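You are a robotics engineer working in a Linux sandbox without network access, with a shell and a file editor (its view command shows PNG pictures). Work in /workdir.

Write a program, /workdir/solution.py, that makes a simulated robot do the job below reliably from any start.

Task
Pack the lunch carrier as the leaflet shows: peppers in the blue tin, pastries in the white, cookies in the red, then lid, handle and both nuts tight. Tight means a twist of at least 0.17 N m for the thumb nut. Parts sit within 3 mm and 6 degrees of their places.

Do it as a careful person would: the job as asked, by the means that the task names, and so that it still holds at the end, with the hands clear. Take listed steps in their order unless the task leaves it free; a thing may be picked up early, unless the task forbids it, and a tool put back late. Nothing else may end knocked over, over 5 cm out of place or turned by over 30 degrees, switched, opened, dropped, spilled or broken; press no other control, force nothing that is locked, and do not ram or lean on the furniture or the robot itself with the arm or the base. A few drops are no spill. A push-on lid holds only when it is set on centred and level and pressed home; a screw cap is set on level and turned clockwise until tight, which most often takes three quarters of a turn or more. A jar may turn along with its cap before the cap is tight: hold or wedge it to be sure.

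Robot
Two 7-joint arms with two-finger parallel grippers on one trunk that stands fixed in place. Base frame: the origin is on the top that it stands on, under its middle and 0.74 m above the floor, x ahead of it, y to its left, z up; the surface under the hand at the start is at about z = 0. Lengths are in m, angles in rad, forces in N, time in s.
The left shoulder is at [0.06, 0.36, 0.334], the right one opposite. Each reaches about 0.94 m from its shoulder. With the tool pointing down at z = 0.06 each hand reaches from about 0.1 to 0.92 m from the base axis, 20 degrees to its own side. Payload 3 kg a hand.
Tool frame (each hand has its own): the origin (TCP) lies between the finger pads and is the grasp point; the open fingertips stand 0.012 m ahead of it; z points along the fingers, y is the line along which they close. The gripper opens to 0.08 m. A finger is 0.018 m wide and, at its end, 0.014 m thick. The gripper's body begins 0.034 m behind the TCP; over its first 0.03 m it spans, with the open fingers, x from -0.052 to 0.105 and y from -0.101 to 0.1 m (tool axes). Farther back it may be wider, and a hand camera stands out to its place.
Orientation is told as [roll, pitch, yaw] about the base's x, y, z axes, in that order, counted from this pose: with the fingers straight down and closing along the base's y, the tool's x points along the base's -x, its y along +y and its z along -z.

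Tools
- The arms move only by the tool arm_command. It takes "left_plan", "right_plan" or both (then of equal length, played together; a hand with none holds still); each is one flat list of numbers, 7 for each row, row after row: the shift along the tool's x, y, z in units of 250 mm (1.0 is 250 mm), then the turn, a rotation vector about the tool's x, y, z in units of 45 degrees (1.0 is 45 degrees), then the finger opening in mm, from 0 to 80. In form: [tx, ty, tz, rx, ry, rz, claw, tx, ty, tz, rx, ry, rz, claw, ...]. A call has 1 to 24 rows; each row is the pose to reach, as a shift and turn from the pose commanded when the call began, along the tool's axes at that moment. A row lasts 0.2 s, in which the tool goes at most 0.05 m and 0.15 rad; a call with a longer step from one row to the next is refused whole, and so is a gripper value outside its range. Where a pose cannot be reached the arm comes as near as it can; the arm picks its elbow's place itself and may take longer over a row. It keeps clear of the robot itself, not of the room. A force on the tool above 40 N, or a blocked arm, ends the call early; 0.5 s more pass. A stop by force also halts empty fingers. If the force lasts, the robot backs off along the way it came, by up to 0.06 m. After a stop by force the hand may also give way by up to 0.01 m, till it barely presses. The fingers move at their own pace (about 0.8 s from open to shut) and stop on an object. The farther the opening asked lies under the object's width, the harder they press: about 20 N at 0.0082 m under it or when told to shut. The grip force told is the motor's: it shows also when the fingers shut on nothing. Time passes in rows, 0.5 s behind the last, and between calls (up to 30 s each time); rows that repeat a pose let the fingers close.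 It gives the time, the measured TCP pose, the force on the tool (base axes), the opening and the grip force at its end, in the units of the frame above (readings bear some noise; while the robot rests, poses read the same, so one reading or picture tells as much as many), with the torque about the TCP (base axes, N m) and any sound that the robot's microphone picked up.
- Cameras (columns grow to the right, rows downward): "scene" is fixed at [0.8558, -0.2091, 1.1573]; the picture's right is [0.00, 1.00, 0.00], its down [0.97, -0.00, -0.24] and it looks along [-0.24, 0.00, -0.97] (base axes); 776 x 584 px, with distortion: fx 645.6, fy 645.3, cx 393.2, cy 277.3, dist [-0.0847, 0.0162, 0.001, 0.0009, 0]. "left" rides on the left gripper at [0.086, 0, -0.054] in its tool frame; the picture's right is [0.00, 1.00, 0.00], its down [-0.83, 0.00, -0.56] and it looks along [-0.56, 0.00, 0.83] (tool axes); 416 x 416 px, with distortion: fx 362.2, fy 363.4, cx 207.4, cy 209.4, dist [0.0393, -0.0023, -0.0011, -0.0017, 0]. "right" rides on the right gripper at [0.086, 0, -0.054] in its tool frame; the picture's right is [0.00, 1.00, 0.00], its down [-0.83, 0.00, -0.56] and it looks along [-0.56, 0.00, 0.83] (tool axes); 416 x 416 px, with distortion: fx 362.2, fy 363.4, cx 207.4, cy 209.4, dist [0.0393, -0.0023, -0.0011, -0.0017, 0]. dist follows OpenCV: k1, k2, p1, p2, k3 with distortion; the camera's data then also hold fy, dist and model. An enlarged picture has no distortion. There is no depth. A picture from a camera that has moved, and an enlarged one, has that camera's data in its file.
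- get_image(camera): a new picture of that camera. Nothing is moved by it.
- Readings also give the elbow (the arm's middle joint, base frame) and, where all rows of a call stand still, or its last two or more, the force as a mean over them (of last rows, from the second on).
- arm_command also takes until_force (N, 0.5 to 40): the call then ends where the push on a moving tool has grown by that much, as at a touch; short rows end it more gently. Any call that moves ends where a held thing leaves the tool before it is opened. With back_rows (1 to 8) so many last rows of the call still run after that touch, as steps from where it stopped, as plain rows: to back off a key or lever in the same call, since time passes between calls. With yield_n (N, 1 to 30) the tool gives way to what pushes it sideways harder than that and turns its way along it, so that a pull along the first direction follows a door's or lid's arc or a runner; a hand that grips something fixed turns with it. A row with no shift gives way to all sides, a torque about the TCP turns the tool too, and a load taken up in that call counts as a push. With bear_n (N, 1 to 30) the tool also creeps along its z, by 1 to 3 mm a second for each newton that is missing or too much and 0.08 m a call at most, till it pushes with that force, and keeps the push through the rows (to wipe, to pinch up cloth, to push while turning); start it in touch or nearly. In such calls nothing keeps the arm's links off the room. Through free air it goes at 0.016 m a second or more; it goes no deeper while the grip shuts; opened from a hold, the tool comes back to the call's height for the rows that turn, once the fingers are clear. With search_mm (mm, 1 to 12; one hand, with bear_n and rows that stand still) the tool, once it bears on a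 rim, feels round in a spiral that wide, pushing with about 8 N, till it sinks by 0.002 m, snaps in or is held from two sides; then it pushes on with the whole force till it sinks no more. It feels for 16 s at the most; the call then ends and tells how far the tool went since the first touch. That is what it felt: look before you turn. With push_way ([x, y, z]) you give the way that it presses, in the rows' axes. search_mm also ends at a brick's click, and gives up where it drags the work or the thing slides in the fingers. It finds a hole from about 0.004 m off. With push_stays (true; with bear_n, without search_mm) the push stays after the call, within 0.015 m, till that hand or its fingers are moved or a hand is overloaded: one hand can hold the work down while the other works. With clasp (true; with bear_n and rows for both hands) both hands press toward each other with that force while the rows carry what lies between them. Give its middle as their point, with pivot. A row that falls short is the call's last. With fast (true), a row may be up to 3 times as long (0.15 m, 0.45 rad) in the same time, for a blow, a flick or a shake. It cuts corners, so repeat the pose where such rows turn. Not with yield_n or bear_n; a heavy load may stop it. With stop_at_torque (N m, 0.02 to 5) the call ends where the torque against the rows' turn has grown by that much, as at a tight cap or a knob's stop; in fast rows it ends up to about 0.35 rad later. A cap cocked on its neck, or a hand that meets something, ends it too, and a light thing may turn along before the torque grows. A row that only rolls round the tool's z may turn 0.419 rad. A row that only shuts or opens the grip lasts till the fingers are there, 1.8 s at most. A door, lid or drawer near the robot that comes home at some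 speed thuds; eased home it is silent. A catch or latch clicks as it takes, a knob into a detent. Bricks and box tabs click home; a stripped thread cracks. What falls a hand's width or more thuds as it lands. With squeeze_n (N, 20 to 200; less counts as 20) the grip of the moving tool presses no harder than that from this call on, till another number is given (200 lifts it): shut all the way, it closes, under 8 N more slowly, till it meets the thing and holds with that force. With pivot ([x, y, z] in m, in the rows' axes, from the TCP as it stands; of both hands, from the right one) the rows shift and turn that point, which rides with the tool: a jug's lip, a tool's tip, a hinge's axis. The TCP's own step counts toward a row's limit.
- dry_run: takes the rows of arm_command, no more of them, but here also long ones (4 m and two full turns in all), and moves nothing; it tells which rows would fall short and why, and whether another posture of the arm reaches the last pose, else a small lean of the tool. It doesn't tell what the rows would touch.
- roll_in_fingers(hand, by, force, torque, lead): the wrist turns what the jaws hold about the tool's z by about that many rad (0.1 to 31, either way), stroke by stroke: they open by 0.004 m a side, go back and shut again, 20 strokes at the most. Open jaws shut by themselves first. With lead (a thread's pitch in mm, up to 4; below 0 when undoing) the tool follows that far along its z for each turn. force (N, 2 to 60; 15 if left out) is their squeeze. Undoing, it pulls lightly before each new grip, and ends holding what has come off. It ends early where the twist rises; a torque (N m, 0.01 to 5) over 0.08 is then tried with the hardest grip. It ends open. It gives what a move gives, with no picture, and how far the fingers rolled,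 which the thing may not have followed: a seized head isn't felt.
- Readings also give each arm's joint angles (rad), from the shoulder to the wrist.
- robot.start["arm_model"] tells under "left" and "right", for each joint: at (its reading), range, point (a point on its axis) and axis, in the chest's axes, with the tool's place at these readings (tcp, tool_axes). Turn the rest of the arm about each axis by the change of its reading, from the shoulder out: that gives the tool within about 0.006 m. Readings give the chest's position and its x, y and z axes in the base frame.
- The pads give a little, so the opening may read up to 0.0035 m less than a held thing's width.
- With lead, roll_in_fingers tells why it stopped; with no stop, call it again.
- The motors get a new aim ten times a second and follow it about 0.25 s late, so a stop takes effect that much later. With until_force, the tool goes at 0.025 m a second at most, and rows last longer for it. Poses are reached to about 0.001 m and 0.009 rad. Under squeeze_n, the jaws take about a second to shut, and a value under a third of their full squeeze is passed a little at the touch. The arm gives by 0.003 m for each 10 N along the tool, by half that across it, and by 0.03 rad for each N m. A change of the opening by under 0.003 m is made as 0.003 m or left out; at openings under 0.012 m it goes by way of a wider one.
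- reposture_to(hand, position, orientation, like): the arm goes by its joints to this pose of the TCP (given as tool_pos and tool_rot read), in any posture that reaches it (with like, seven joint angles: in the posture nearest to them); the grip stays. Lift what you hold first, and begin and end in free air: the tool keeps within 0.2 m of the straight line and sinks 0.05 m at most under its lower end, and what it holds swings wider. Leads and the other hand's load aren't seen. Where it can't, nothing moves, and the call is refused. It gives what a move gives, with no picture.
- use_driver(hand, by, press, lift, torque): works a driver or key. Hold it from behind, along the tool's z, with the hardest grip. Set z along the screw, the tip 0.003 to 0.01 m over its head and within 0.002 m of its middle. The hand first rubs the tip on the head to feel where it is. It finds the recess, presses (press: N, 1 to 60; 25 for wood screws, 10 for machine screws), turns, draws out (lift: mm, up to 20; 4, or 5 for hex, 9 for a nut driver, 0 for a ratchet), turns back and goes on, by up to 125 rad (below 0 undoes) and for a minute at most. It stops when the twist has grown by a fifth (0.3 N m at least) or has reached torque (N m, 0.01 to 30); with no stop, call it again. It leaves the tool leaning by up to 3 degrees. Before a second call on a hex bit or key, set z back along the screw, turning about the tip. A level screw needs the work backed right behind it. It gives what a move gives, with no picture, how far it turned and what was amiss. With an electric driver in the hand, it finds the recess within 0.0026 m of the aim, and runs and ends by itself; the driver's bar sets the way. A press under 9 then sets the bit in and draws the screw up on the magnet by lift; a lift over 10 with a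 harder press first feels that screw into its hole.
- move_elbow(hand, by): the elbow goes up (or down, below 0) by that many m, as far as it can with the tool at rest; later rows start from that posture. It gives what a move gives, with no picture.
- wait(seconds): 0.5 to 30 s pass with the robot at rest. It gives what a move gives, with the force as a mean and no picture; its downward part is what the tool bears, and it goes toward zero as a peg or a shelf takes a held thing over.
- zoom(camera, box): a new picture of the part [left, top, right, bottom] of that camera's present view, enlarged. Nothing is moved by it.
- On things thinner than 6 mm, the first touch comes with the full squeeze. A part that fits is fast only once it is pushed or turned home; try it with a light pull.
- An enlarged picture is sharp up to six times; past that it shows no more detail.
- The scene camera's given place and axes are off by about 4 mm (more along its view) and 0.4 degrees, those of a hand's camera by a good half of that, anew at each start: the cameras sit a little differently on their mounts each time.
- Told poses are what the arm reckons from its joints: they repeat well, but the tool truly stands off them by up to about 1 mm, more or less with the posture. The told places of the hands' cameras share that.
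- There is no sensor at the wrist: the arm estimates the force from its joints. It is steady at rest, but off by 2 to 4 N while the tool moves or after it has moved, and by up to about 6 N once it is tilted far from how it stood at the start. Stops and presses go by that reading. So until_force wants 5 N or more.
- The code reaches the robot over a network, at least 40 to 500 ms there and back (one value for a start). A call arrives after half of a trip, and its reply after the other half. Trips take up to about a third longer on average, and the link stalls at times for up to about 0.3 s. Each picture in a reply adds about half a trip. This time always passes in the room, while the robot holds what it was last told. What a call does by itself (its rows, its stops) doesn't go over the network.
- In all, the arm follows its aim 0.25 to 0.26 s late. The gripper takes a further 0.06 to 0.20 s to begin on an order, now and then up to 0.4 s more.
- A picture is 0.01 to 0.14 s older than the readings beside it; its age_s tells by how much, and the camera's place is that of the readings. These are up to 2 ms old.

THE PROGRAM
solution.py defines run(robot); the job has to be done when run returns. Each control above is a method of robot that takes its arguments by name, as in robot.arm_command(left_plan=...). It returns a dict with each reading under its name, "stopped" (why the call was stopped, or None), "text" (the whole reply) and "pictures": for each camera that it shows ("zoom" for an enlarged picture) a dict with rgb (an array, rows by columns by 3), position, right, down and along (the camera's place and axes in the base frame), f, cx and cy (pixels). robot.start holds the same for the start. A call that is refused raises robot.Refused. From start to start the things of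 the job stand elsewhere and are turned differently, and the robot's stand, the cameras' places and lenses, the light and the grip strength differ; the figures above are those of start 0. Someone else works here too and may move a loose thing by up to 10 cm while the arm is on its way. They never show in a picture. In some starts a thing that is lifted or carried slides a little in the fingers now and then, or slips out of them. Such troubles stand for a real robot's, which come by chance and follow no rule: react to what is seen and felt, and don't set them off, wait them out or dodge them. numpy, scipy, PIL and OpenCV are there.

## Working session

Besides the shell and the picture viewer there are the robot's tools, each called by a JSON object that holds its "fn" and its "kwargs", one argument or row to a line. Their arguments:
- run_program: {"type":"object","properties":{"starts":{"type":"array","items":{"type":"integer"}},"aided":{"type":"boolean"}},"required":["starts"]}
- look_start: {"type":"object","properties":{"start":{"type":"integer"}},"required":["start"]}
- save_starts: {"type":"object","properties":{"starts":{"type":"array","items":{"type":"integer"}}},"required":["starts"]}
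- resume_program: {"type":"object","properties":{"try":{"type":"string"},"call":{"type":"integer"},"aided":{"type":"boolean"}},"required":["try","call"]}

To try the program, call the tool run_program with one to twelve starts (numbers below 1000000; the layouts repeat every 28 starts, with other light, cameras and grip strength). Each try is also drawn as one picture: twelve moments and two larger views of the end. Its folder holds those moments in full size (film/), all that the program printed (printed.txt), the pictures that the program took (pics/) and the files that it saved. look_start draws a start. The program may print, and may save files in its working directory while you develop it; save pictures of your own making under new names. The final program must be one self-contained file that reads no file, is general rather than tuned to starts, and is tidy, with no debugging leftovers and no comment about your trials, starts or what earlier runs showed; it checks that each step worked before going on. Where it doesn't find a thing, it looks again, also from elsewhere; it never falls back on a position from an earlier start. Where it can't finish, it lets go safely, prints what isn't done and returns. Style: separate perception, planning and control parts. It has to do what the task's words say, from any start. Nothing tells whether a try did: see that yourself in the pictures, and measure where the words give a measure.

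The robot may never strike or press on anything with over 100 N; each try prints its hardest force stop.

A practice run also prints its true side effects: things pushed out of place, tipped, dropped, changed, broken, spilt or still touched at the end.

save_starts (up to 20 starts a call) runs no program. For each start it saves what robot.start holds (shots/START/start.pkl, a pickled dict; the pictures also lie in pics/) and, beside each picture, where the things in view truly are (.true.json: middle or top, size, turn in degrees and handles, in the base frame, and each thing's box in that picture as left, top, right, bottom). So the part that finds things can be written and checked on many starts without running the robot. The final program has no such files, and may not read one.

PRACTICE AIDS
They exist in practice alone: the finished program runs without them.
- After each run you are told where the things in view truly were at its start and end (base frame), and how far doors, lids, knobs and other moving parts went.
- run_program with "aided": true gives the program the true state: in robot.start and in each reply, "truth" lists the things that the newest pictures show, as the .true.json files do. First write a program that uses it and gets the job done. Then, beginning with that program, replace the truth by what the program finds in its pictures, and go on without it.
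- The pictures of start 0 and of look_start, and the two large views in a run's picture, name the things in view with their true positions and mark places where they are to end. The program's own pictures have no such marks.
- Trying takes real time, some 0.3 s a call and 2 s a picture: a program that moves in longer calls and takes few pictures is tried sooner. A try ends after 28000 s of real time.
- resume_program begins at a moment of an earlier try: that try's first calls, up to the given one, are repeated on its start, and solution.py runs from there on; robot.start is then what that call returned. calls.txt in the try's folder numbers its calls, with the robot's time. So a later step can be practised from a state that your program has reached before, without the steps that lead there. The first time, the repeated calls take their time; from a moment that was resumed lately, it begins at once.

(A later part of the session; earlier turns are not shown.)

{"fn": "run_program", "kwargs": {
  "starts": [6,16,2,18],
  "aided": true
}}

```text
start 6: the program ran to its end; ended at 947 s after 522 calls; force stops 0; side effects: none; picture: runs/028_start6/film.png
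truly, at the start (base frame, m): carrier frame middle [0.54, -0.181, 0.082], turned 84.0 degrees; blue food tin middle [0.512, -0.377, 0.036], turned 151.0 degrees; white food tin middle [0.605, -0.62, 0.03], turned 33.0 degrees; red food tin middle [0.294, -0.333, 0.018], turned 95.0 degrees; stuffed pepper middle [0.644, -0.023, 0.029], turned -102.0 degrees; stuffed pepper middle [0.667, 0.075, 0.029], turned -3.0 degrees; stuffed pepper middle [0.63, 0.136, 0.029], turned 90.0 degrees; stuffed pepper middle [0.615, 0.232, 0.029], turned -92.0 degrees; coiled pastry middle [0.555, -0.015, 0.019], turned 90.0 degrees; coiled pastry middle [0.555, 0.075, 0.019], turned 90.0 degrees; syrup cookie middle [0.478, -0.02, 0.019], turned 90.0 degrees; syrup cookie middle [0.478, 0.058, 0.019], turned 90.0 degrees; syrup cookie middle [0.406, 0.202, 0.019], turned -66.0 degrees; syrup cookie middle [0.476, 0.282, 0.015], turned -51.0 degrees; carrier lid middle [0.387, -0.61, 0.021], turned 84.0 degrees; carrier handle middle [0.408, 0.06, 0.03], turned 90.0 degrees
truly, at the end (base frame, m): carrier frame middle [0.539, -0.182, 0.082], turned 83.0 degrees; blue food tin middle [0.539, -0.182, 0.032], turned -97.0 degrees; white food tin middle [0.54, -0.181, 0.076], turned 83.0 degrees; red food tin middle [0.54, -0.182, 0.11], turned 83.0 degrees; carrier lid middle [0.54, -0.181, 0.135], turned 152.0 degrees; carrier handle middle [0.54, -0.182, 0.17], turned 83.0 degrees; thumb nut middle [0.547, -0.112, 0.158], turned -15.0 degrees; thumb nut middle [0.531, -0.251, 0.158], turned 89.0 degrees; tin board middle [0.505, -0.476, 0.004], turned 89.0 degrees; teal t-shirt middle [0.184, -0.661, 0.031], its own corners (two of the hem, then the upper outer ends) [[0.15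, -0.633, 0.002], [0.208, -0.644, 0.001], [0.27, -0.629, 0.001], [0.136, -0.698, 0.001]], the middle of its top edge [0.241, -0.676, 0.022], 20% lying open
The carrier is packed.
[522 946] end

start 16: the program ran to its end; ended at 1086 s after 619 calls; force stops 0; side effects: none; picture: runs/028_start16/film.png
truly, at the start (base frame, m): carrier frame middle [0.463, -0.176, 0.082], turned 97.0 degrees; blue food tin middle [0.537, -0.402, 0.036], turned -6.0 degrees; white food tin middle [0.641, -0.592, 0.03], turned -78.0 degrees; red food tin middle [0.312, -0.38, 0.022], turned -80.0 degrees; stuffed pepper middle [0.642, -0.036, 0.029], turned -163.0 degrees; stuffed pepper middle [0.703, 0.04, 0.02], turned -112.0 degrees; stuffed pepper middle [0.63, 0.136, 0.029], turned 90.0 degrees; stuffed pepper middle [0.627, 0.228, 0.029], turned 138.0 degrees; coiled pastry middle [0.552, 0.001, 0.019], turned 15.0 degrees; coiled pastry middle [0.555, 0.075, 0.019], turned 90.0 degrees; syrup cookie middle [0.478, -0.02, 0.019], turned 90.0 degrees; syrup cookie middle [0.478, 0.058, 0.019], turned 90.0 degrees; syrup cookie middle [0.501, 0.185, 0.019], turned -137.0 degrees; syrup cookie middle [0.428, 0.247, 0.019], turned -26.0 degrees; carrier lid middle [0.485, -0.552, 0.021], turned -12.0 degrees; carrier handle middle [0.408, 0.06, 0.03], turned 90.0 degrees
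truly, at the end (base frame, m): carrier frame middle [0.465, -0.177, 0.082], turned 96.0 degrees; blue food tin middle [0.465, -0.177, 0.032], turned 96.0 degrees; white food tin middle [0.464, -0.177, 0.076], turned -84.0 degrees; red food tin middle [0.464, -0.177, 0.11], turned 96.0 degrees; carrier lid middle [0.464, -0.178, 0.135], turned 54.0 degrees; carrier handle middle [0.464, -0.177, 0.17], turned 96.0 degrees; thumb nut middle [0.472, -0.246, 0.158], turned 53.0 degrees; thumb nut middle [0.457, -0.107, 0.158], turned 136.0 degrees; tin board middle [0.505, -0.472, 0.004], turned 91.0 degrees; teal t-shirt middle [0.184, -0.661, 0.031], its own corners (two of the hem, then the upper outer ends) [[0.15, -0.633, 0.002], [0.208, -0.644, 0.001], [0.27, -0.629, 0.001], [0.136, -0.698, 0.001]], the middle of its top edge [0.241, -0.676, 0.022], 20% lying open
While packing a blue tin: the blue tin is not in the fingers.
While packing a red tin: the red tin is not in the fingers.
While packing a red tin: the red tin is not in the fingers.
While packing a cookie: the cookie is not in the fingers.
The carrier is packed.
[619 1086] end

start 2: the program ran to its end; ended at 853 s after 355 calls; force stops 0; side effects: none; picture: runs/028_start2/film.png
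truly, at the start (base frame, m): carrier frame middle [0.506, -0.17, 0.082], turned -153.0 degrees; blue food tin middle [0.576, -0.423, 0.036], turned -24.0 degrees; white food tin middle [0.658, -0.619, 0.03], turned 88.0 degrees; red food tin middle [0.341, -0.441, 0.023], turned 43.0 degrees; stuffed pepper middle [0.656, -0.1, 0.019], turned -179.0 degrees; stuffed pepper middle [0.657, 0.025, 0.029], turned -33.0 degrees; stuffed pepper middle [0.631, 0.21, 0.029], turned 49.0 degrees; stuffed pepper middle [0.653, 0.309, 0.019], turned -11.0 degrees; coiled pastry middle [0.542, -0.02, 0.019], turned 173.0 degrees; coiled pastry middle [0.555, 0.075, 0.019], turned 90.0 degrees; syrup cookie middle [0.478, -0.02, 0.019], turned 90.0 degrees; syrup cookie middle [0.478, 0.058, 0.019], turned 90.0 degrees; syrup cookie middle [0.412, 0.18, 0.019], turned 144.0 degrees; syrup cookie middle [0.401, 0.259, 0.019], turned -30.0 degrees; carrier lid middle [0.39, -0.616, 0.021], turned 82.0 degrees; carrier handle middle [0.408, 0.06, 0.03], turned 90.0 degrees
truly, at the end (base frame, m): carrier frame middle [0.506, -0.17, 0.082], turned -152.0 degrees; blue food tin middle [0.506, -0.17, 0.032], turned 28.0 degrees; white food tin middle [0.506, -0.169, 0.076], turned 176.0 degrees; red food tin middle [0.341, -0.441, 0.023], turned 43.0 degrees; coiled pastry middle [0.533, -0.16, 0.072], turned 151.0 degrees; coiled pastry middle [0.555, 0.075, 0.019], turned 90.0 degrees; syrup cookie middle [0.478, -0.02, 0.019], turned 90.0 degrees; syrup cookie middle [0.478, 0.058, 0.019], turned 90.0 degrees; syrup cookie middle [0.412, 0.18, 0.019], turned 144.0 degrees; syrup cookie middle [0.401, 0.259, 0.019], turned -30.0 degrees; carrier lid middle [0.39, -0.616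, 0.021], turned 82.0 degrees; carrier handle middle [0.408, 0.06, 0.03], turned 90.0 degrees; thumb nut middle [0.517, 0.272, 0.011], turned -148.0 degrees; thumb nut middle [0.471, 0.116, 0.014], turned -110.0 degrees; tin board middle [0.52, -0.475, 0.004], turned 90.0 degrees; teal t-shirt middle [0.184, -0.661, 0.031], its own corners (two of the hem, then the upper outer ends) [[0.15, -0.633, 0.002], [0.208, -0.644, 0.001], [0.27, -0.629, 0.001], [0.136, -0.698, 0.001]], the middle of its top edge [0.241, -0.676, 0.022], 20% lying open
While packing a pepper: no pepper is to be seen.
While packing a pepper: no pepper is to be seen.
While packing a pepper: no pepper is to be seen.
While packing a pastry: the pastry does not sit in its place.
While packing a pastry: there is no room for the hand at the pastry.
While packing a pastry: there is no room for the hand at the pastry.
While packing a pastry: there is no room for the hand at the pastry.
While packing a pastry: there is no room for the hand at the pastry.
Not done: packing a pastry, packing a pastry, packing a red tin, packing a cookie, packing a cookie, packing a cookie, packing a cookie, packing a lid, packing a handle, packing a nut, packing a nut, running the second nut down, tightening the first nut, tightening the second nut.
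[355 853] end

start 18: the program ran to its end; ended at 279 s after 212 calls; force stops 0; side effects: hw lunch pepper0 is still touched; picture: runs/028_start18/film.png
truly, at the start (base frame, m): carrier frame middle [0.433, -0.183, 0.082], turned 177.0 degrees; blue food tin middle [0.599, -0.328, 0.036], turned -174.0 degrees; white food tin middle [0.635, -0.518, 0.03], turned -130.0 degrees; red food tin middle [0.429, -0.383, 0.026], turned 94.0 degrees; stuffed pepper middle [0.703, -0.007, 0.019], turned -65.0 degrees; stuffed pepper middle [0.665, 0.219, 0.029], turned -41.0 degrees; stuffed pepper middle [0.614, 0.138, 0.029], turned 13.0 degrees; stuffed pepper middle [0.489, 0.139, 0.029], turned -136.0 degrees; coiled pastry middle [0.554, -0.044, 0.019], turned 54.0 degrees; coiled pastry middle [0.555, 0.075, 0.019], turned 90.0 degrees; syrup cookie middle [0.478, -0.02, 0.019], turned 90.0 degrees; syrup cookie middle [0.456, 0.038, 0.019], turned 90.0 degrees; syrup cookie middle [0.53, 0.281, 0.015], turned -132.0 degrees; syrup cookie middle [0.606, 0.289, 0.011], turned 58.0 degrees; carrier lid middle [0.396, -0.63, 0.021], turned 129.0 degrees; thumb nut middle [0.528, 0.217, 0.014], turned -147.0 degrees
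truly, at the end (base frame, m): carrier frame middle [0.433, -0.183, 0.082], turned 177.0 degrees; blue food tin middle [0.433, -0.182, 0.032], turned 177.0 degrees; white food tin middle [0.635, -0.518, 0.03], turned -130.0 degrees; red food tin middle [0.429, -0.383, 0.026], turned 94.0 degrees; stuffed pepper middle [0.69, -0.015, 0.114], turned -65.0 degrees; stuffed pepper middle [0.411, -0.158, 0.031], turned 1.0 degrees; stuffed pepper middle [0.41, -0.203, 0.031], turned 51.0 degrees; stuffed pepper middle [0.456, -0.16, 0.031], turned -169.0 degrees; coiled pastry middle [0.554, -0.044, 0.019], turned 54.0 degrees; coiled pastry middle [0.555, 0.075, 0.019], turned 90.0 degrees; syrup cookie middle [0.478, -0.02, 0.019], turned 90.0 degrees; syrup cookie middle [0.456, 0.038, 0.019], turned 90.0 degrees; syrup cookie middle [0.53, 0.281, 0.015], turned -132.0 degrees; syrup cookie middle [0.606, 0.289, 0.011], turned 58.0 degrees; carrier lid middle [0.396, -0.63, 0.021], turned 129.0 degrees; carrier handle middle [0.408, 0.06, 0.03], turned 90.0 degrees
While packing a pepper: a hand did not get to its goal.
While packing a pepper: a hand did not get to its goal.
While packing a pepper: a hand did not get to its goal.
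While packing a pepper: a hand did not get to its goal.
While packing a pepper: a hand did not get to its goal.
While taking the hands away: a hand did not get to its goal.
Not done: packing a pepper, packing a white tin, packing a pastry, packing a pastry, packing a red tin, packing a cookie, packing a cookie, packing a cookie, packing a cookie, packing a lid, packing a handle, packing a nut, packing a nut, running the second nut down, tightening the first nut, tightening the second nut.
[212 279] end
```

```bash
cd /workdir; cat dev/lg.sh; grep -nE "leant|STALL|MISHAP|FAILED|twist ->|=====" runs/028_start18/log.txt | cut -c1-420 | head -40
```

```text
#!/bin/bash
# lg.sh run first last [width]
awk -v a=$2 -v b=$3 '{ if (match($0,/^\[ *[0-9]+/)) { n=substr($0,2,RLENGTH-1)+0; if (n>=a && n<=b) print } }' /workdir/runs/$1/log.txt | grep -vE "\] (choose [a-z]|fetch|stack [a-z]|fill [a-z]|pick [a-z]|gauge (left|right)|confirm [a-z])" | sed "s/left_plan/L/; s/right_plan/R/; s/stop_at_torque/T/; s/until_force/U/; s/squeeze_n/sq/; s/'//g; s/  */ /g; s/the commanded pose.*//" | cut -c1-${4:-200}
40:[  25   46.6] ===== 1 packing a blue tin
68:[  45   98.8] ===== 2 packing a pepper
94:[  63  130.0] ===== 3 packing a pepper
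119:[  80  157.9] ===== 4 packing a pepper
144:[  97  186.6] ===== 5 packing a pepper
169:[ 113  218.3] STALL right want [666.28 -27.74  57.23] h27 gap 4.210356724925981 18.800187566382142 [ 0.59  1.4  -0.2   0.46  0.08  1.78 -0.28] [ 0.62 -0.53  0.01  2.62  0.45  0.77 -1.05] right hand would fall short: row 1, 2, 3 (row 1: the arm is stretched; short by 0.001 m and 0.105 rad; no clear posture reaches the last pose from here; it does with the tool turned by [0.436, -0.192, -0.227] rad about the base a
172:[ 115  219.3] STALL right want [642.64 -39.03  62.62] h-59 gap 30.869942689088383 107.85898971823644 [ 0.59  1.4  -0.2   0.47  0.08  1.78 -0.27] [ 0.62 -0.53  0.01  2.62  0.45  0.78 -1.05] right hand would fall short: row 1, 2, 3, 4, 5, 6, 7, 8, 9, 10, 11, 12, 13, 14 (row 1: the arm is stretched; short by 0.001 m and 0.122 rad; another posture of the arm reaches the last pose)
175:[ 117  220.5] STALL right want [642.64 -39.03  62.62] h-59 gap 28.69453674789532 106.85800631612828 [ 0.59  1.38 -0.18  0.51  0.06  1.77 -0.25] [ 0.62 -0.53  0.01  2.62  0.45  0.78 -1.05] right hand would fall short: row 1, 2, 3, 4, 5, 6, 7, 8, 9, 10, 11, 12, 13, 14 (row 1: the arm is stretched; short by 0.001 m and 0.122 rad; another posture of the arm reaches the last pose)
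178:[ 119  221.5] STALL right want [642.64 -39.03  62.62] h-59 gap 27.47505508363827 105.9291388112718 [ 0.59  1.36 -0.18  0.54  0.07  1.76 -0.24] [ 0.62 -0.53  0.01  2.62  0.45  0.78 -1.05] right hand would fall short: row 1, 2, 3, 4, 5, 6, 7, 8, 9, 10, 11, 12, 13, 14 (row 1: the arm is stretched; short by 0.001 m and 0.105 rad; another posture of the arm reaches the last pose)
181:[ 121  222.5] STALL right want [642.64 -39.03  62.62] h-59 gap 26.475109203897247 105.31290690950776 [ 0.58  1.38 -0.17  0.5   0.07  1.79 -0.24] [ 0.62 -0.53  0.01  2.62  0.45  0.78 -1.05] right hand would fall short: row 1, 2, 3, 4, 5, 6, 7, 8, 9, 10, 11, 12, 13, 14 (row 1: the arm is stretched; short by 0.0 m and 0.105 rad; another posture of the arm reaches the last pose)
184:[ 123  223.5] STALL right want [642.64 -39.03  62.62] h-59 gap 25.11186646676916 104.10895281552067 [ 0.57  1.41 -0.17  0.45  0.08  1.82 -0.22] [ 0.62 -0.53  0.01  2.62  0.45  0.78 -1.05] right hand would fall short: row 1, 2, 3, 4, 5, 6, 7, 8, 9, 10, 11, 12, 13, 14 (row 1: the arm is stretched; short by 0.001 m and 0.122 rad; another posture of the arm reaches the last pose)
185:[ 123  223.5] MISHAP in set_down a hand did not get to its goal
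190:[ 126  225.4] STALL right want [664.7  -28.9  211.66] h41 gap 19.659630937661653 0.16205692340354347 [ 0.56  1.19 -0.11  0.5   0.01  1.98 -0.22] [ 0.62 -0.53  0.01  2.62  0.45  0.78 -1.05] right hand would fall short: row 1 (row 1: the arm is stretched; short by 0.011 m and 0.0 rad; no clear posture reaches the last pose from here; it does with the tool turned by [0.175, -0.192, 0.0] rad about the base axes)
194:[ 128  231.0] STALL right want [709.93  -6.91  48.43] h-179 gap 8.19722789334279 7.27822104590943 [ 0.35  1.43  0.36  0.43 -0.16  1.62 -2.56] [ 0.62 -0.53  0.01  2.62  0.45  0.77 -1.05] right hand would fall short: row 1 (row 1: the arm is stretched; short by 0.008 m and 0.122 rad; no clear posture reaches the last pose from here; it does with the tool turned by [0.349, -0.367, -0.157] rad about the base axes)
200:[ 133  234.8] STALL right want [709.93  -6.91  48.43] h-179 gap 8.448523715870639 6.906496639039938 [ 0.34  1.38  0.34  0.54 -0.14  1.57 -2.56] [ 0.62 -0.53  0.01  2.62  0.45  0.77 -1.05] right hand would fall short: row 1 (row 1: the arm is stretched; short by 0.008 m and 0.105 rad; no clear posture reaches the last pose from here; it does with the tool turned by [0.349, -0.367, -0.157] rad about the base axes)
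206:[ 138  238.4] STALL right want [709.93  -6.91  48.43] h-179 gap 8.505890897876238 6.276198936116195 [ 0.35  1.4   0.32  0.49 -0.12  1.6  -2.58] [ 0.62 -0.53  0.01  2.62  0.45  0.77 -1.05] right hand would fall short: row 1 (row 1: the arm is stretched; short by 0.009 m and 0.105 rad; no clear posture reaches the last pose from here; it does with the tool turned by [0.349, -0.367, -0.157] rad about the base axes)
212:[ 143  242.0] STALL right want [709.93  -6.91  48.43] h-179 gap 8.165019042736548 6.26108298174667 [ 0.35  1.4   0.32  0.5  -0.12  1.59 -2.58] [ 0.62 -0.53  0.01  2.62  0.45  0.77 -1.05] right hand would fall short: row 1 (row 1: the arm is stretched; short by 0.008 m and 0.105 rad; no clear posture reaches the last pose from here; it does with the tool turned by [0.349, -0.367, -0.157] rad about the base axes)
218:[ 148  245.8] STALL right want [709.93  -6.91  48.43] h-179 gap 8.1264456055793 6.26108298174667 [ 0.35  1.4   0.32  0.5  -0.12  1.59 -2.58] [ 0.62 -0.53  0.01  2.62  0.45  0.77 -1.05] right hand would fall short: row 1 (row 1: the arm is stretched; short by 0.008 m and 0.105 rad; no clear posture reaches the last pose from here; it does with the tool turned by [0.349, -0.367, -0.157] rad about the base axes)
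224:[ 153  249.4] STALL right want [709.93  -6.91  48.43] h-179 gap 8.826123368805556 5.778715674394686 [ 0.37  1.37  0.25  0.54 -0.05  1.58 -2.6 ] [ 0.62 -0.53  0.01  2.62  0.45  0.77 -1.05] right hand would fall short: row 1 (row 1: the arm is stretched; short by 0.009 m and 0.087 rad; no clear posture reaches the last pose from here; it does with the tool turned by [0.349, -0.367, -0.157] rad about the base axes)
225:[ 153  249.4] MISHAP in set_down a hand did not get to its goal
232:[ 157  252.7] STALL right want [710.94  -6.82  48.37] h-179 gap 154.66214958642598 6.296213766889396 [ 0.36  1.15  0.24  0.55 -0.02  1.77 -2.57] [ 0.62 -0.53  0.01  2.62  0.45  0.77 -1.05] right hand would fall short: row 2, 3, 4 (row 2: the arm is stretched; short by 0.029 m and 0.017 rad; no clear posture reaches the last pose from here; it does with the tool turned by [0.349, -0.367, -0.157] rad about the base
235:[ 159  253.7] STALL right want [710.94  -6.82  48.37] h-179 gap 122.06589749917053 4.72463010971309 [ 0.37  1.22  0.24  0.51 -0.02  1.76 -2.61] [ 0.62 -0.53  0.01  2.62  0.45  0.77 -1.05] right hand would fall short: row 1, 2, 3 (row 1: the arm is stretched; short by 0.02 m and 0.017 rad; no clear posture reaches the last pose from here; it does with the tool turned by [0.349, -0.367, -0.157] rad about the base a
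238:[ 161  254.7] STALL right want [710.94  -6.82  48.37] h-179 gap 112.16518643038032 4.197379884829548 [ 0.36  1.2   0.24  0.58 -0.02  1.71 -2.62] [ 0.62 -0.53  0.01  2.62  0.45  0.77 -1.05] right hand would fall short: row 1, 2, 3 (row 1: the arm is stretched; short by 0.023 m and 0.017 rad; no clear posture reaches the last pose from here; it does with the tool turned by [0.349, -0.367, -0.157] rad about the base
241:[ 163  255.6] STALL right want [710.94  -6.82  48.37] h-179 gap 101.50549691165688 3.6395791942706 [ 0.38  1.27  0.22  0.47 -0.01  1.76 -2.63] [ 0.62 -0.53  0.01  2.62  0.45  0.77 -1.05] right hand would fall short: row 1, 2, 3 (row 1: the arm is stretched; short by 0.023 m and 0.017 rad; no clear posture reaches the last pose from here; it does with the tool turned by [0.349, -0.367, -0.157] rad about the base a
244:[ 165  256.6] STALL right want [710.94  -6.82  48.37] h-179 gap 92.01398770558184 3.081640072509679 [ 0.39  1.3   0.22  0.45 -0.01  1.76 -2.64] [ 0.62 -0.53  0.01  2.62  0.45  0.77 -1.05] right hand would fall short: row 1, 2, 3 (row 1: the arm is stretched; short by 0.021 m and 0.017 rad; no clear posture reaches the last pose from here; it does with the tool turned by [0.349, -0.367, -0.157] rad about the base 
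247:[ 167  257.5] STALL right want [710.94  -6.82  48.37] h-179 gap 82.31675062340092 2.960387084591664 [ 0.38  1.3   0.21  0.47 -0.01  1.75 -2.64] [ 0.62 -0.53  0.01  2.62  0.45  0.77 -1.05] right hand would fall short: row 1, 2 (row 1: the arm is stretched; short by 0.031 m and 0.017 rad; no clear posture reaches the last pose from here; it does with the tool turned by [0.349, -0.367, -0.157] rad about the base axe
248:[ 167  257.5] MISHAP in set_down a hand did not get to its goal
253:[ 170  258.9] STALL right want [701.1 -12.5 203.6] h179 gap 37.137165579890706 0.18118515678170907 [ 0.38  1.2   0.2   0.55  0.01  1.76 -2.64] [ 0.62 -0.53  0.01  2.62  0.45  0.78 -1.05] right hand would fall short: row 1 (row 1: the arm is stretched; short by 0.023 m and 0.0 rad; no clear posture reaches the last pose from here; it does with the tool turned by [0.175, -0.192, -0.07] rad about the base axes)
257:[ 172  259.8] STALL right want [711.27  -6.76  49.07] h-179 gap 106.65825973555407 2.645773931727943 [ 0.39  1.26  0.2   0.47  0.    1.77 -2.64] [ 0.62 -0.53  0.01  2.62  0.45  0.77 -1.05] right hand would fall short: row 1, 2, 3 (row 1: the arm is stretched; short by 0.024 m and 0.017 rad; no clear posture reaches the last pose from here; it does with the tool turned by [0.349, -0.367, -0.157] rad about the base
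260:[ 174  260.7] STALL right want [711.27  -6.76  49.07] h-179 gap 96.7162208398964 2.645773931727943 [ 0.39  1.29  0.2   0.43 -0.    1.78 -2.65] [ 0.62 -0.53  0.01  2.62  0.45  0.77 -1.05] right hand would fall short: row 1, 2, 3 (row 1: the arm is stretched; short by 0.022 m and 0.017 rad; no clear posture reaches the last pose from here; it does with the tool turned by [0.349, -0.367, -0.157] rad about the base a
263:[ 176  261.7] STALL right want [711.27  -6.76  49.07] h-179 gap 86.60471878016455 1.8947406852026172 [ 0.39  1.3   0.2   0.45 -0.    1.77 -2.66] [ 0.62 -0.53  0.01  2.62  0.45  0.77 -1.05] right hand would fall short: row 1, 2 (row 1: the arm is stretched; short by 0.037 m and 0.017 rad; no clear posture reaches the last pose from here; it does with the tool turned by [0.349, -0.367, -0.157] rad about the base ax
266:[ 178  262.6] STALL right want [711.27  -6.76  49.07] h-179 gap 80.74580821875682 1.8956691934169174 [ 0.39  1.32  0.2   0.43 -0.    1.77 -2.66] [ 0.62 -0.53  0.01  2.62  0.45  0.77 -1.05] right hand would fall short: row 1, 2 (row 1: the arm is stretched; short by 0.031 m and 0.017 rad; no clear posture reaches the last pose from here; it does with the tool turned by [0.349, -0.367, -0.157] rad about the base ax
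269:[ 180  263.5] STALL right want [711.27  -6.76  49.07] h-179 gap 71.86730010403852 1.861895205464446 [ 0.39  1.31  0.2   0.47 -0.    1.74 -2.66] [ 0.62 -0.53  0.01  2.62  0.45  0.77 -1.05] right hand would fall short: row 1, 2 (row 1: the arm is stretched; short by 0.033 m and 0.017 rad; no clear posture reaches the last pose from here; it does with the tool turned by [0.349, -0.367, -0.157] rad about the base axe
272:[ 182  264.4] STALL right want [711.27  -6.76  49.07] h-179 gap 68.1413275018717 1.427972569386313 [ 0.39  1.31  0.2   0.47 -0.01  1.74 -2.67] [ 0.62 -0.53  0.01  2.62  0.45  0.77 -1.05] right hand would fall short: row 1, 2 (row 1: the arm is stretched; short by 0.03 m and 0.017 rad; no clear posture reaches the last pose from here; it does with the tool turned by [0.349, -0.367, -0.157] rad about the base axes)
273:[ 182  264.4] MISHAP in set_down a hand did not get to its goal
278:[ 185  265.9] STALL right want [698.4  -12.9  202.82] h-180 gap 32.67995819104964 0.11459155902615205 [ 0.39  1.24  0.21  0.47 -0.    1.81 -2.66] [ 0.62 -0.53  0.01  2.62  0.45  0.78 -1.05] right hand would fall short: row 1 (row 1: the arm is stretched; short by 0.022 m and 0.0 rad; no clear posture reaches the last pose from here; it does with the tool turned by [0.175, -0.192, -0.07] rad about the base axes)
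282:[ 187  266.8] STALL right want [710.94  -6.66  48.36] h-179 gap 112.95477138166933 1.614410864590802 [ 0.38  1.25  0.21  0.48 -0.    1.79 -2.66] [ 0.62 -0.53  0.01  2.62  0.45  0.77 -1.05] right hand would fall short: row 1, 2, 3 (row 1: the arm is stretched; short by 0.019 m and 0.0 rad; no clear posture reaches the last pose from here; it does with the tool turned by [0.349, -0.367, -0.157] rad about the base a
285:[ 189  267.7] STALL right want [710.94  -6.66  48.36] h-179 gap 101.95589183975484 1.4879862678179907 [ 0.39  1.29  0.21  0.42 -0.    1.81 -2.66] [ 0.62 -0.53  0.01  2.62  0.45  0.77 -1.05] right hand would fall short: row 1, 2, 3 (row 1: the arm is stretched; short by 0.023 m and 0.0 rad; no clear posture reaches the last pose from here; it does with the tool turned by [0.349, -0.367, -0.157] rad about the base 
288:[ 191  268.7] STALL right want [710.94  -6.66  48.36] h-179 gap 92.22430986683091 1.4879862678179907 [ 0.39  1.31  0.2   0.41 -0.01  1.8  -2.67] [ 0.62 -0.53  0.01  2.62  0.45  0.77 -1.05] right hand would fall short: row 1, 2, 3 (row 1: the arm is stretched; short by 0.021 m and 0.0 rad; no clear posture reaches the last pose from here; it does with the tool turned by [0.349, -0.367, -0.157] rad about the base a
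291:[ 193  269.6] STALL right want [710.94  -6.66  48.36] h-179 gap 88.80527484364507 1.3972300400248825 [ 0.39  1.3   0.21  0.44 -0.01  1.78 -2.67] [ 0.62 -0.53  0.01  2.62  0.45  0.77 -1.05] right hand would fall short: row 1, 2 (row 1: the arm is stretched; short by 0.034 m and 0.017 rad; no clear posture reaches the last pose from here; it does with the tool turned by [0.349, -0.367, -0.157] rad about the base ax
```

```bash
cd /workdir; cat src/d_plan.py
```

```text
# ======================================================================================================
# Planning: routes and viewpoints
# ======================================================================================================

ROW_SHIFT, ROW_TURN, ROW_ROLL = 0.045, 0.135, 0.4  # the most that a row may do
HEADROOM = 15 * MM
SECOND_CHOICE = 8.0  # the charge, comparable to seconds, for using the arm that is less well placed


def attitude(heading, lean=0.0):
    """Tool axes for a hand whose camera faces along the heading; a positive lean swings the camera up."""
    return turn(Z, heading) @ turn(Y, lean) @ DOWN


def heading_of(tool):
    return Pose(R=tool.R @ DOWN).yaw


def eye_pose(target, distance, heading, slant):
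    """The tool pose from which the camera looks at the target, by `slant` off the vertical."""
    axes = attitude(heading, CAMERA_TILT - slant)
    return Pose(target - distance * axes @ CAMERA.R[:, 2] - axes @ CAMERA_AT, axes)


class Terrain:
    """The height of whatever stands on the table, with each thing widened by a margin."""
    LOW, HIGH = REACH_LOW - 0.15, REACH_HIGH + 0.15

    def __init__(self, bodies, margin):
        self.step = np.clip(margin / 3, 0.7 * MM, 4 * MM)
        self.heights = np.zeros(((self.HIGH - self.LOW) / self.step).astype(int), np.float32)
        for body in bodies:
            for solid in body.shape.solids:
                self.add(solid, body.pose, margin)

    def cells(self, points):
        return np.clip(((points[:, :2] - self.LOW) / self.step).round().astype(int), 0, np.array(self.heights.shape) - 1)

    def add(self, solid, pose, margin):
        points = pose(solid.points)
        first, last = self.cells(np.array([points.min(0) - margin, points.max(0) + margin]))
        window = np.s_[first[0]:last[0] + 1, first[1]:last[1] + 1]
        places = np.stack(np.mgrid[window], -1) * self.step + self.LOW - pose.p[:2]
        normals = solid.planes[:, :3] @ pose.R.T
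        slack = margin * np.hypot(normals[:, 0], normals[:, 1]) - solid.planes[:, 3] - places @ normals[:, :2].T
        upper = normals[:, 2] > -1e-4
        top = (slack[..., upper] / np.maximum(normals[upper, 2], 1e-4)).min(-1)
        covered = top >= (slack[..., ~upper] / normals[~upper, 2]).max(-1)
        if solid.floor is not None:
            top[np.linalg.norm(places, axis=-1) < TIN_INSIDE * MM - margin] = solid.floor * MM
        self.heights[window] = np.maximum(self.heights[window], np.where(covered, top + pose.p[2], 0))

    def gap(self, points):
        """How far the points may sink before one of them touches; below zero, how far they must rise."""
        return float((points[:, 2] - self.heights[tuple(self.cells(points).T)]).min())

    def cost(self, points):
        """A charge for points that come near, where their place is known only roughly."""
        gap = self.gap(points)
        return np.inf if gap < 0 else max(0.0, 10 - gap / (3 * MM))


def duration(start, goal):
    """About how many seconds an arm takes from one posture to another."""
    return 0.2 * max(np.linalg.norm(goal.tool.p - start.tool.p) / ROW_SHIFT, abs(goal.joints[6] - start.joints[6]) / ROW_TURN)


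def straight(start, *goals, pace=1.0):
    """Rows along straight lines through the goals."""
    route = []
    for goal in goals:
        distance, angle = start.gap(goal)
        count = int(max(distance / ROW_SHIFT, angle / ROW_TURN) / pace) + 1
        route += [start.toward(goal, (k + 1) / count) for k in range(count)]
        start = goal
    return route


def sweep(start, goal, swing, count):
    """Poses from the start to the goal, with the heading swung by the given angle on the way."""
    unswung = goal.turned(turn(Z, -swing))
    return [start.toward(unswung, share).turned(turn(Z, swing * share)) for share in np.linspace(0, 1, count + 1)]


def transit(start, goal, swing, terrain, hull):
    """Rows from the start to the goal that take the points `hull(pose)` over the terrain, and no higher."""
    distance, angle = start.gap(goal.turned(turn(Z, -swing)))
    poses = sweep(start, goal, swing, int(max(distance / 0.02, (angle + abs(swing)) / 0.12)) + 1)
    needed = np.array([pose.p[2] + max(0, HEADROOM - terrain.gap(hull(pose))) for pose in poses])
    needed = np.maximum(needed, np.maximum(np.r_[needed[1:], 0], np.r_[0, needed[:-1]]) - 5 * MM)
    apart = np.abs(np.arange(len(poses))[:, None] - np.arange(len(poses)))
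    needed = (needed - apart * 0.025).max(1)
    heights = np.minimum(np.maximum.accumulate(needed), np.maximum.accumulate(needed[::-1])[::-1])
    raised = [Pose((*pose.p[:2], height), pose.R) for pose, height in zip(poses, heights)]
    route, fine = [start], straight(start, *raised, goal, pace=0.2)
    for pose, following in zip(fine, fine[1:]):
        distance, angle = route[-1].gap(following)
        if distance > ROW_SHIFT or angle > ROW_TURN:
            route.append(pose)
    return route[1:] + [goal]


def viewpoints(arms, bodies, target, distance, slant, headings, offsets=(0,)):
    """Poses that look at a target from some offsets of one of the headings (in degrees), and the arm to take them.

    The easiest series is chosen, and begins at its nearer end. The first arm is preferred.
    """
    terrain, options = Terrain(bodies, 15 * MM), []
    for arm, heading in itertools.product(arms, headings):
        postures = [arm.posture(eye_pose(target, distance, (heading + offset) * DEG, slant * DEG)) for offset in offsets]
        cost = SECOND_CHOICE * arms.index(arm)
        cost += sum(posture.strain + terrain.cost(arm.hull(posture.tool)) for posture in postures)
        for series in (postures, postures[::-1]):
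            way = sum(map(duration, [arm.posture(arm.tool)] + series, series))
            options.append((cost + way, arm, [posture.tool for posture in series]))
    return min(options, key=lambda option: option[0])[1:]


# ======================================================================================================
# Planning: the places on the carrier, and grips
# ======================================================================================================

SEATS = {'blue tin': 4.3, 'white tin': 54.2, 'red tin': 92.2, 'lid': 122.0, 'handle': 148.0, 'nut': 151.8}
THREAD_START, PITCH = 158.0, 1.0
QUADRANTS = [(22.7, 22.7), (-22.7, -22.7), (-22.7, 22.7), (22.7, -22.7)]
FILLINGS = {  # each tin's food, and the places in it
    'blue tin': ('pepper', QUADRANTS),
    'white tin': ('pastry', [(27.7, 0), (-27.7, 0)]),
    'red tin': ('cookie', QUADRANTS),
}
HEADINGS = np.arange(0, 360, 15) * DEG
FOOD_YAWS = np.array([0, -10, 10, -20, 20, -30, 30]) * DEG
NUT_YAWS = np.array([0, 180, -25, 25, 155, 205]) * DEG
STROKE = 110 * DEG  # how far the fingers can turn a nut beside the handle


@dataclass
class Place:
    """Where a part belongs, in millimetres over the frame or over the topmost tin, and its possible yaws there."""
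    kind: str
    spot: tuple
    yaws: tuple
    on_tin: bool = False

    def base(self, table):
        return table.top if self.on_tin else table.frame

    def poses(self, table):
        return [self.base(table).pose @ Pose(np.array(self.spot) * MM, turn(Z, yaw)) for yaw in self.yaws]

    def height(self, table):
        return self.poses(table)[0].p[2]

    def entry(self, table):
        """The height of the part's base at which it meets the rods, or the lid its tin."""
        if self.kind == 'lid':
            return self.height(table) + TIN_FOOT * MM
        return (ROD_TOP - TIN_HEIGHT.get(self.kind, LUG_BOTTOM) + LUG_BOTTOM) * MM

    def nearest(self, table, pose):
        return min(self.poses(table), key=lambda target: target.gap(pose)[1])

    def error(self, table, body):
        """How far a body is from this place, and by what angle."""
        target = self.nearest(table, body.pose)
        angle = body.pose.tilt if body.shape.round else target.gap(body.pose)[1]
        return np.linalg.norm(target(body.shape.centre) - body.centre), angle


def leaflet_order():
    """All places, in the order in which the leaflet fills them.

    A food's x points to the middle of its tin. A nut's place is where it stops on its rod before it is turned.
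    """
    both_ways, places = (0, np.pi), []
    for tin, (food, spots) in FILLINGS.items():
        places.append(Place(tin, (0, 0, SEATS[tin]), both_ways))
        places += [Place(food, (x, y, TIN_FLOOR), bearing((-x, -y)) + FOOD_YAWS, on_tin=True) for x, y in spots]
    places.append(Place('lid', (0, 0, SEATS['lid'] - SEATS['red tin']), HEADINGS, on_tin=True))
    places.append(Place('handle', (0, 0, SEATS['handle']), both_ways))
    return places + [Place('nut', (side * ROD_X, 0, THREAD_START), NUT_YAWS) for side in SIDES]


@dataclass
class Hold:
    """How a part is held, in millimetres and degrees."""
    width: float
    claw: float  # the opening to ask for; food is soft or brittle, and is barely squeezed
    height: float  # of the TCP over the part's base
    inset: float = 0.0  # of the TCP toward the tin's middle, so that the fingertips clear its wall
    lean: float = 0.0  # of the hand toward the tin's middle, so that it clears the rods


HOLDS = {
    'pepper': Hold(39, 35, 33, 6.2, 13), 'pastry': Hold(50, 47, 21, 7, 6), 'cookie': Hold(40, 36, 16.5, 6, 6),
    'nut': Hold(24.6, 0, 15.5), 'lid': Hold(25.4, 0, 28.5), 'handle': Hold(15.5, 0, 36.2),
    **{name: Hold(8, 0, height - 5) for name, height in TIN_HEIGHT.items()},
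}
FOOD_DROP = 24 * MM  # the most that food may fall into its place, where the fingers can't follow it down


@dataclass
class Grip:
    """The tool's pose in a part's frame, the part's width there, and how much less this grip is liked."""
    pose: Pose
    width: float
    cost: float = 0.0
    play: float = 13 * MM

    @property
    def wide(self):
        """The opening on the way to the part."""
        return min(self.width + self.play, 80 * MM)

    @property
    def slack(self):
        """The opening that just lets go of the part."""
        return self.width + 2.7 * MM


def usual_grips(kind):
    """The grips by which a part is put into the carrier; for round parts, those at one heading."""
    hold = HOLDS[kind]
    point, width = Z * hold.height * MM, hold.width * MM
    if kind in TIN_HEIGHT:
        wall = (TIN_INSIDE + TIN_OUTSIDE) / 2 * MM * Y
        return [Grip(Pose(point + side * wall + Z * abs(lean) / 16 * MM, attitude(heading, lean * DEG)), width, abs(lean) / 3)
                for lean in (0, -16, 16, -30, 30) for side in SIDES for heading in (0, np.pi)]
    if kind == 'handle':
        return [Grip(Pose(point, turn(X, roll * DEG) @ attitude(heading)), width, abs(roll) / 8)
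                for roll in (0, -12, 12, -24, 24) for heading in (0, np.pi)]
    if kind in FOODS:
        point, lean = point + X * hold.inset * MM, hold.lean * DEG
        return [Grip(Pose(point, attitude(heading, sign * lean)), width, flipped + cramped, play * MM)
                for heading, sign, flipped in ((0, 1, 0), (np.pi, -1, 2)) for play, cramped in ((13, 0), (4, 9))]
    return [Grip(Pose(point, DOWN), width)]


def righting_grips(body, offsets=((0, 0), (3, 3), (6, 7))):
    """Grips that close along the level axis about which a fallen part must turn to stand.

    The offsets move the grip toward the part's top and away from the table.
    """
    height, width = (24, 72) if body.kind == 'handle' else (HOLDS[body.kind].height * 0.73, HOLDS[body.kind].width)
    up = body.pose.R.T @ Z
    away = turn(Z, np.sign(up[1]) * np.pi / 2 if body.kind == 'handle' else bearing(up))
    leans = np.arange(0, body.pose.tilt + 2 * DEG, 4 * DEG)
    return [Grip(Pose(away @ (raised, 0, height + along) * MM, away @ turn(Y, lean) @ turn(Z, flip) @ DOWN),
                 width * MM, raised / 4)
            for lean, flip, (along, raised) in itertools.product(leans, (0, np.pi), offsets)]


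def cramped_grips(body):
    """Slanted, shallow and narrow variants of the plain grips, good enough to move a part out of a tight corner."""
    if body.fallen:
        plain = sorted(righting_grips(body, [(2, 3.5)]), key=lambda grip: (body.pose.R @ grip.pose.R)[2, 2])[:2]
    elif body.kind in TIN_HEIGHT:
        plain = [Grip(Pose(R=turn(Z, angle * DEG)) @ grip.pose, grip.width, abs(angle) / 30)
                 for grip in usual_grips(body.kind)[:4] for angle in (0, -45, 45)]
    else:
        hold = HOLDS[body.kind]
        plain = [Grip(Pose(Z * hold.height * MM, attitude(heading)), hold.width * MM)
                 for heading in (0, np.pi)[:1 if body.shape.round else 2]]
    variants = itertools.product(plain, (0, -16, 16, -32, 32), (0, -4, 4), (0, 3, 5.8), (13, 5))
    return [Grip(grip.pose @ Pose(np.array([aside, 0, -back]) * MM, turn(Y, lean * DEG)), grip.width,
                 grip.cost + abs(lean) / 16 + abs(aside) / 4 + back + (13 - play) / 4, play * MM)
            for grip, lean, aside, back, play in variants]


class Room:
    """Judges how much room the hand has among some bodies when it comes straight down."""
    MARGINS, COSTS, CLEARANCE = (7 * MM, 4 * MM, 2 * MM), (0.0, 1.5, 5.0), 1.2 * MM

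    def __init__(self, bodies):
        self.terrains = [Terrain(bodies, margin) for margin in self.MARGINS]
        self.rough = Terrain(bodies, 12 * MM)

    def cost(self, points):
        """Nothing for ample room, more for less, and infinity where the points don't fit."""
        fits = (cost for cost, terrain in zip(self.COSTS, self.terrains) if terrain.gap(points) > self.CLEARANCE)
        return next(fits, np.inf)

    def effort(self, arm, posture, swings=()):
        """The charge for the arm's links and joints as it comes down to a posture, and swings the hand there."""
        passed = [posture.tool.raised(0.09), *(posture.tool.spun(swing) for swing in swings)]
        return self.rough.cost(posture.skin) + max(posture.strain, *(arm.posture(tool).strain for tool in passed))

    def rise(self, points):
        """How far the points must rise to fit."""
        return max(0.0, self.CLEARANCE - self.terrains[-1].gap(points))


@dataclass
class Transfer:
    """One way to move a part: with which arm and grip, from where, and to where."""
    arm: object
    grip: Grip
    origin: Pose
    target: Pose

    @property
    def pick(self):
        return self.origin @ self.grip.pose

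    @property
    def release(self):
        return self.target @ self.grip.pose


def transfers(arms, body, grips, targets, others, drop=0.0, swings=()):
    """The ways to bring a body to a target, or to at most `drop` over it, that leave room for the hand. Best first.

    At the target, the hand must be able to turn by the swings.
    """
    room, own = Room(others), Room([body])
    origins = [body.pose.spun(angle) for angle in HEADINGS] if body.shape.round and not body.fallen else [body.pose]

    def picks(arm, grip):
        now = arm.posture(arm.tool)
        for origin in origins:
            tool = origin @ grip.pose
            hand = tool(hand_skin(grip.wide))
            cost = SECOND_CHOICE * arms.index(arm) + grip.cost + room.cost(hand) + own.cost(hand)
            if cost < np.inf:
                posture = arm.posture(tool)
                yield cost + room.effort(arm, posture) + duration(now, posture), origin, posture

    def releases(arm, grip):
        for number, target in enumerate(targets):
            tool = target @ grip.pose
            hand = tool(hand_skin(grip.slack if drop else grip.wide))
            rise = room.rise(hand)
            if rise <= drop:
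                posture = arm.posture(tool.raised(rise))
                cost = room.cost(hand + Z * (rise + 1e-4)) + rise / (4 * MM) + (0.4 * number if drop else 0)
                yield cost + room.effort(arm, posture, swings), target, posture

    def possible(options):
        return [option for option in options if option[0] < np.inf]

    starts = [(arm, grip, possible(picks(arm, grip))) for arm in arms for grip in grips]
    starts = sorted((start for start in starts if start[2]), key=lambda start: min(option[0] for option in start[2]))
    whole = ((arm, grip, firsts, possible(releases(arm, grip))) for arm, grip, firsts in starts)
    ways = [(first + second + duration(start, end), Transfer(arm, grip, origin, target))
            for arm, grip, firsts, seconds in itertools.islice((entry for entry in whole if entry[3]), 24)
            for (first, origin, start), (second, target, end) in itertools.product(firsts, seconds)]
    return [way for _, way in sorted(ways, key=lambda entry: entry[0])]


def handiest(arms, body, poses, others):
    """Of some poses in which a fallen part might be laid down, those from which it can best be stood up."""
    room = Room(others)
    grips = [grip for grip in righting_grips(body)
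             if (poses[0] @ grip.pose)(hand_skin(grip.wide))[:, 2].min() > (MAT_TOP + 2) * MM]
    grips = sorted(grips, key=lambda grip: grip.pose.R[2, 2])[:10]

    def cost(arm, pose, grip):
        tool = pose @ grip.pose
        hand = grip.cost + room.cost(tool(hand_skin(grip.wide)))
        return hand + room.effort(arm, arm.posture(tool)) if hand < np.inf else hand

    costs = np.array([min(cost(arm, pose, grip) for arm in arms for grip in grips) for pose in poses])
    return [pose for pose, cost in zip(poses, costs) if cost < costs.min() + 3]


def release_pose(arm, target, carrier):
    """The tool pose at which to let go of food: as deep as the opened fingers fit, if need be a little off the wall."""
    terrain, options = Terrain(carrier, 1.5 * MM), []
    for inward in (0, 0.6 * MM, 1.2 * MM):
        tool = arm.bringing(target @ Pose(X * inward))
        rise = max(0, -terrain.gap(tool(hand_skin(arm.transfer.grip.slack)))) + Room.CLEARANCE
        options.append((rise + 4 * inward, tool.raised(rise)))
    return min(options, key=lambda option: option[0])[1]


def free_spots(table, body, radius):
    """Points on the mats where the body would have nothing within the radius.

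    Those come first that are roomy, far from tall things, and near the body.
    """
    spots = np.vstack([mat.pose(corners(*(np.linspace(-reach, reach, 7) for reach in
                                          (mat.shape.solids[0].points.max(0)[:2] - radius) / MM), (MAT_TOP,)))
                       for mat in table.mats])
    skins = np.vstack([other.skin[::5] for other in table.bodies(but=body) if other not in table.mats])
    room, off_tall, off_body = (np.linalg.norm(spots[:, None, :2] - points[:, :2], axis=2).min(1)
                                for points in (skins, skins[skins[:, 2] > 0.1], body.centre[None]))
    merit = np.minimum(room, radius + 60 * MM) + 0.3 * np.minimum(off_tall, 0.18) - 0.12 * np.abs(off_body - 0.1)
    return [spots[k] for k in np.argsort(-merit) if room[k] > radius + 15 * MM]
```

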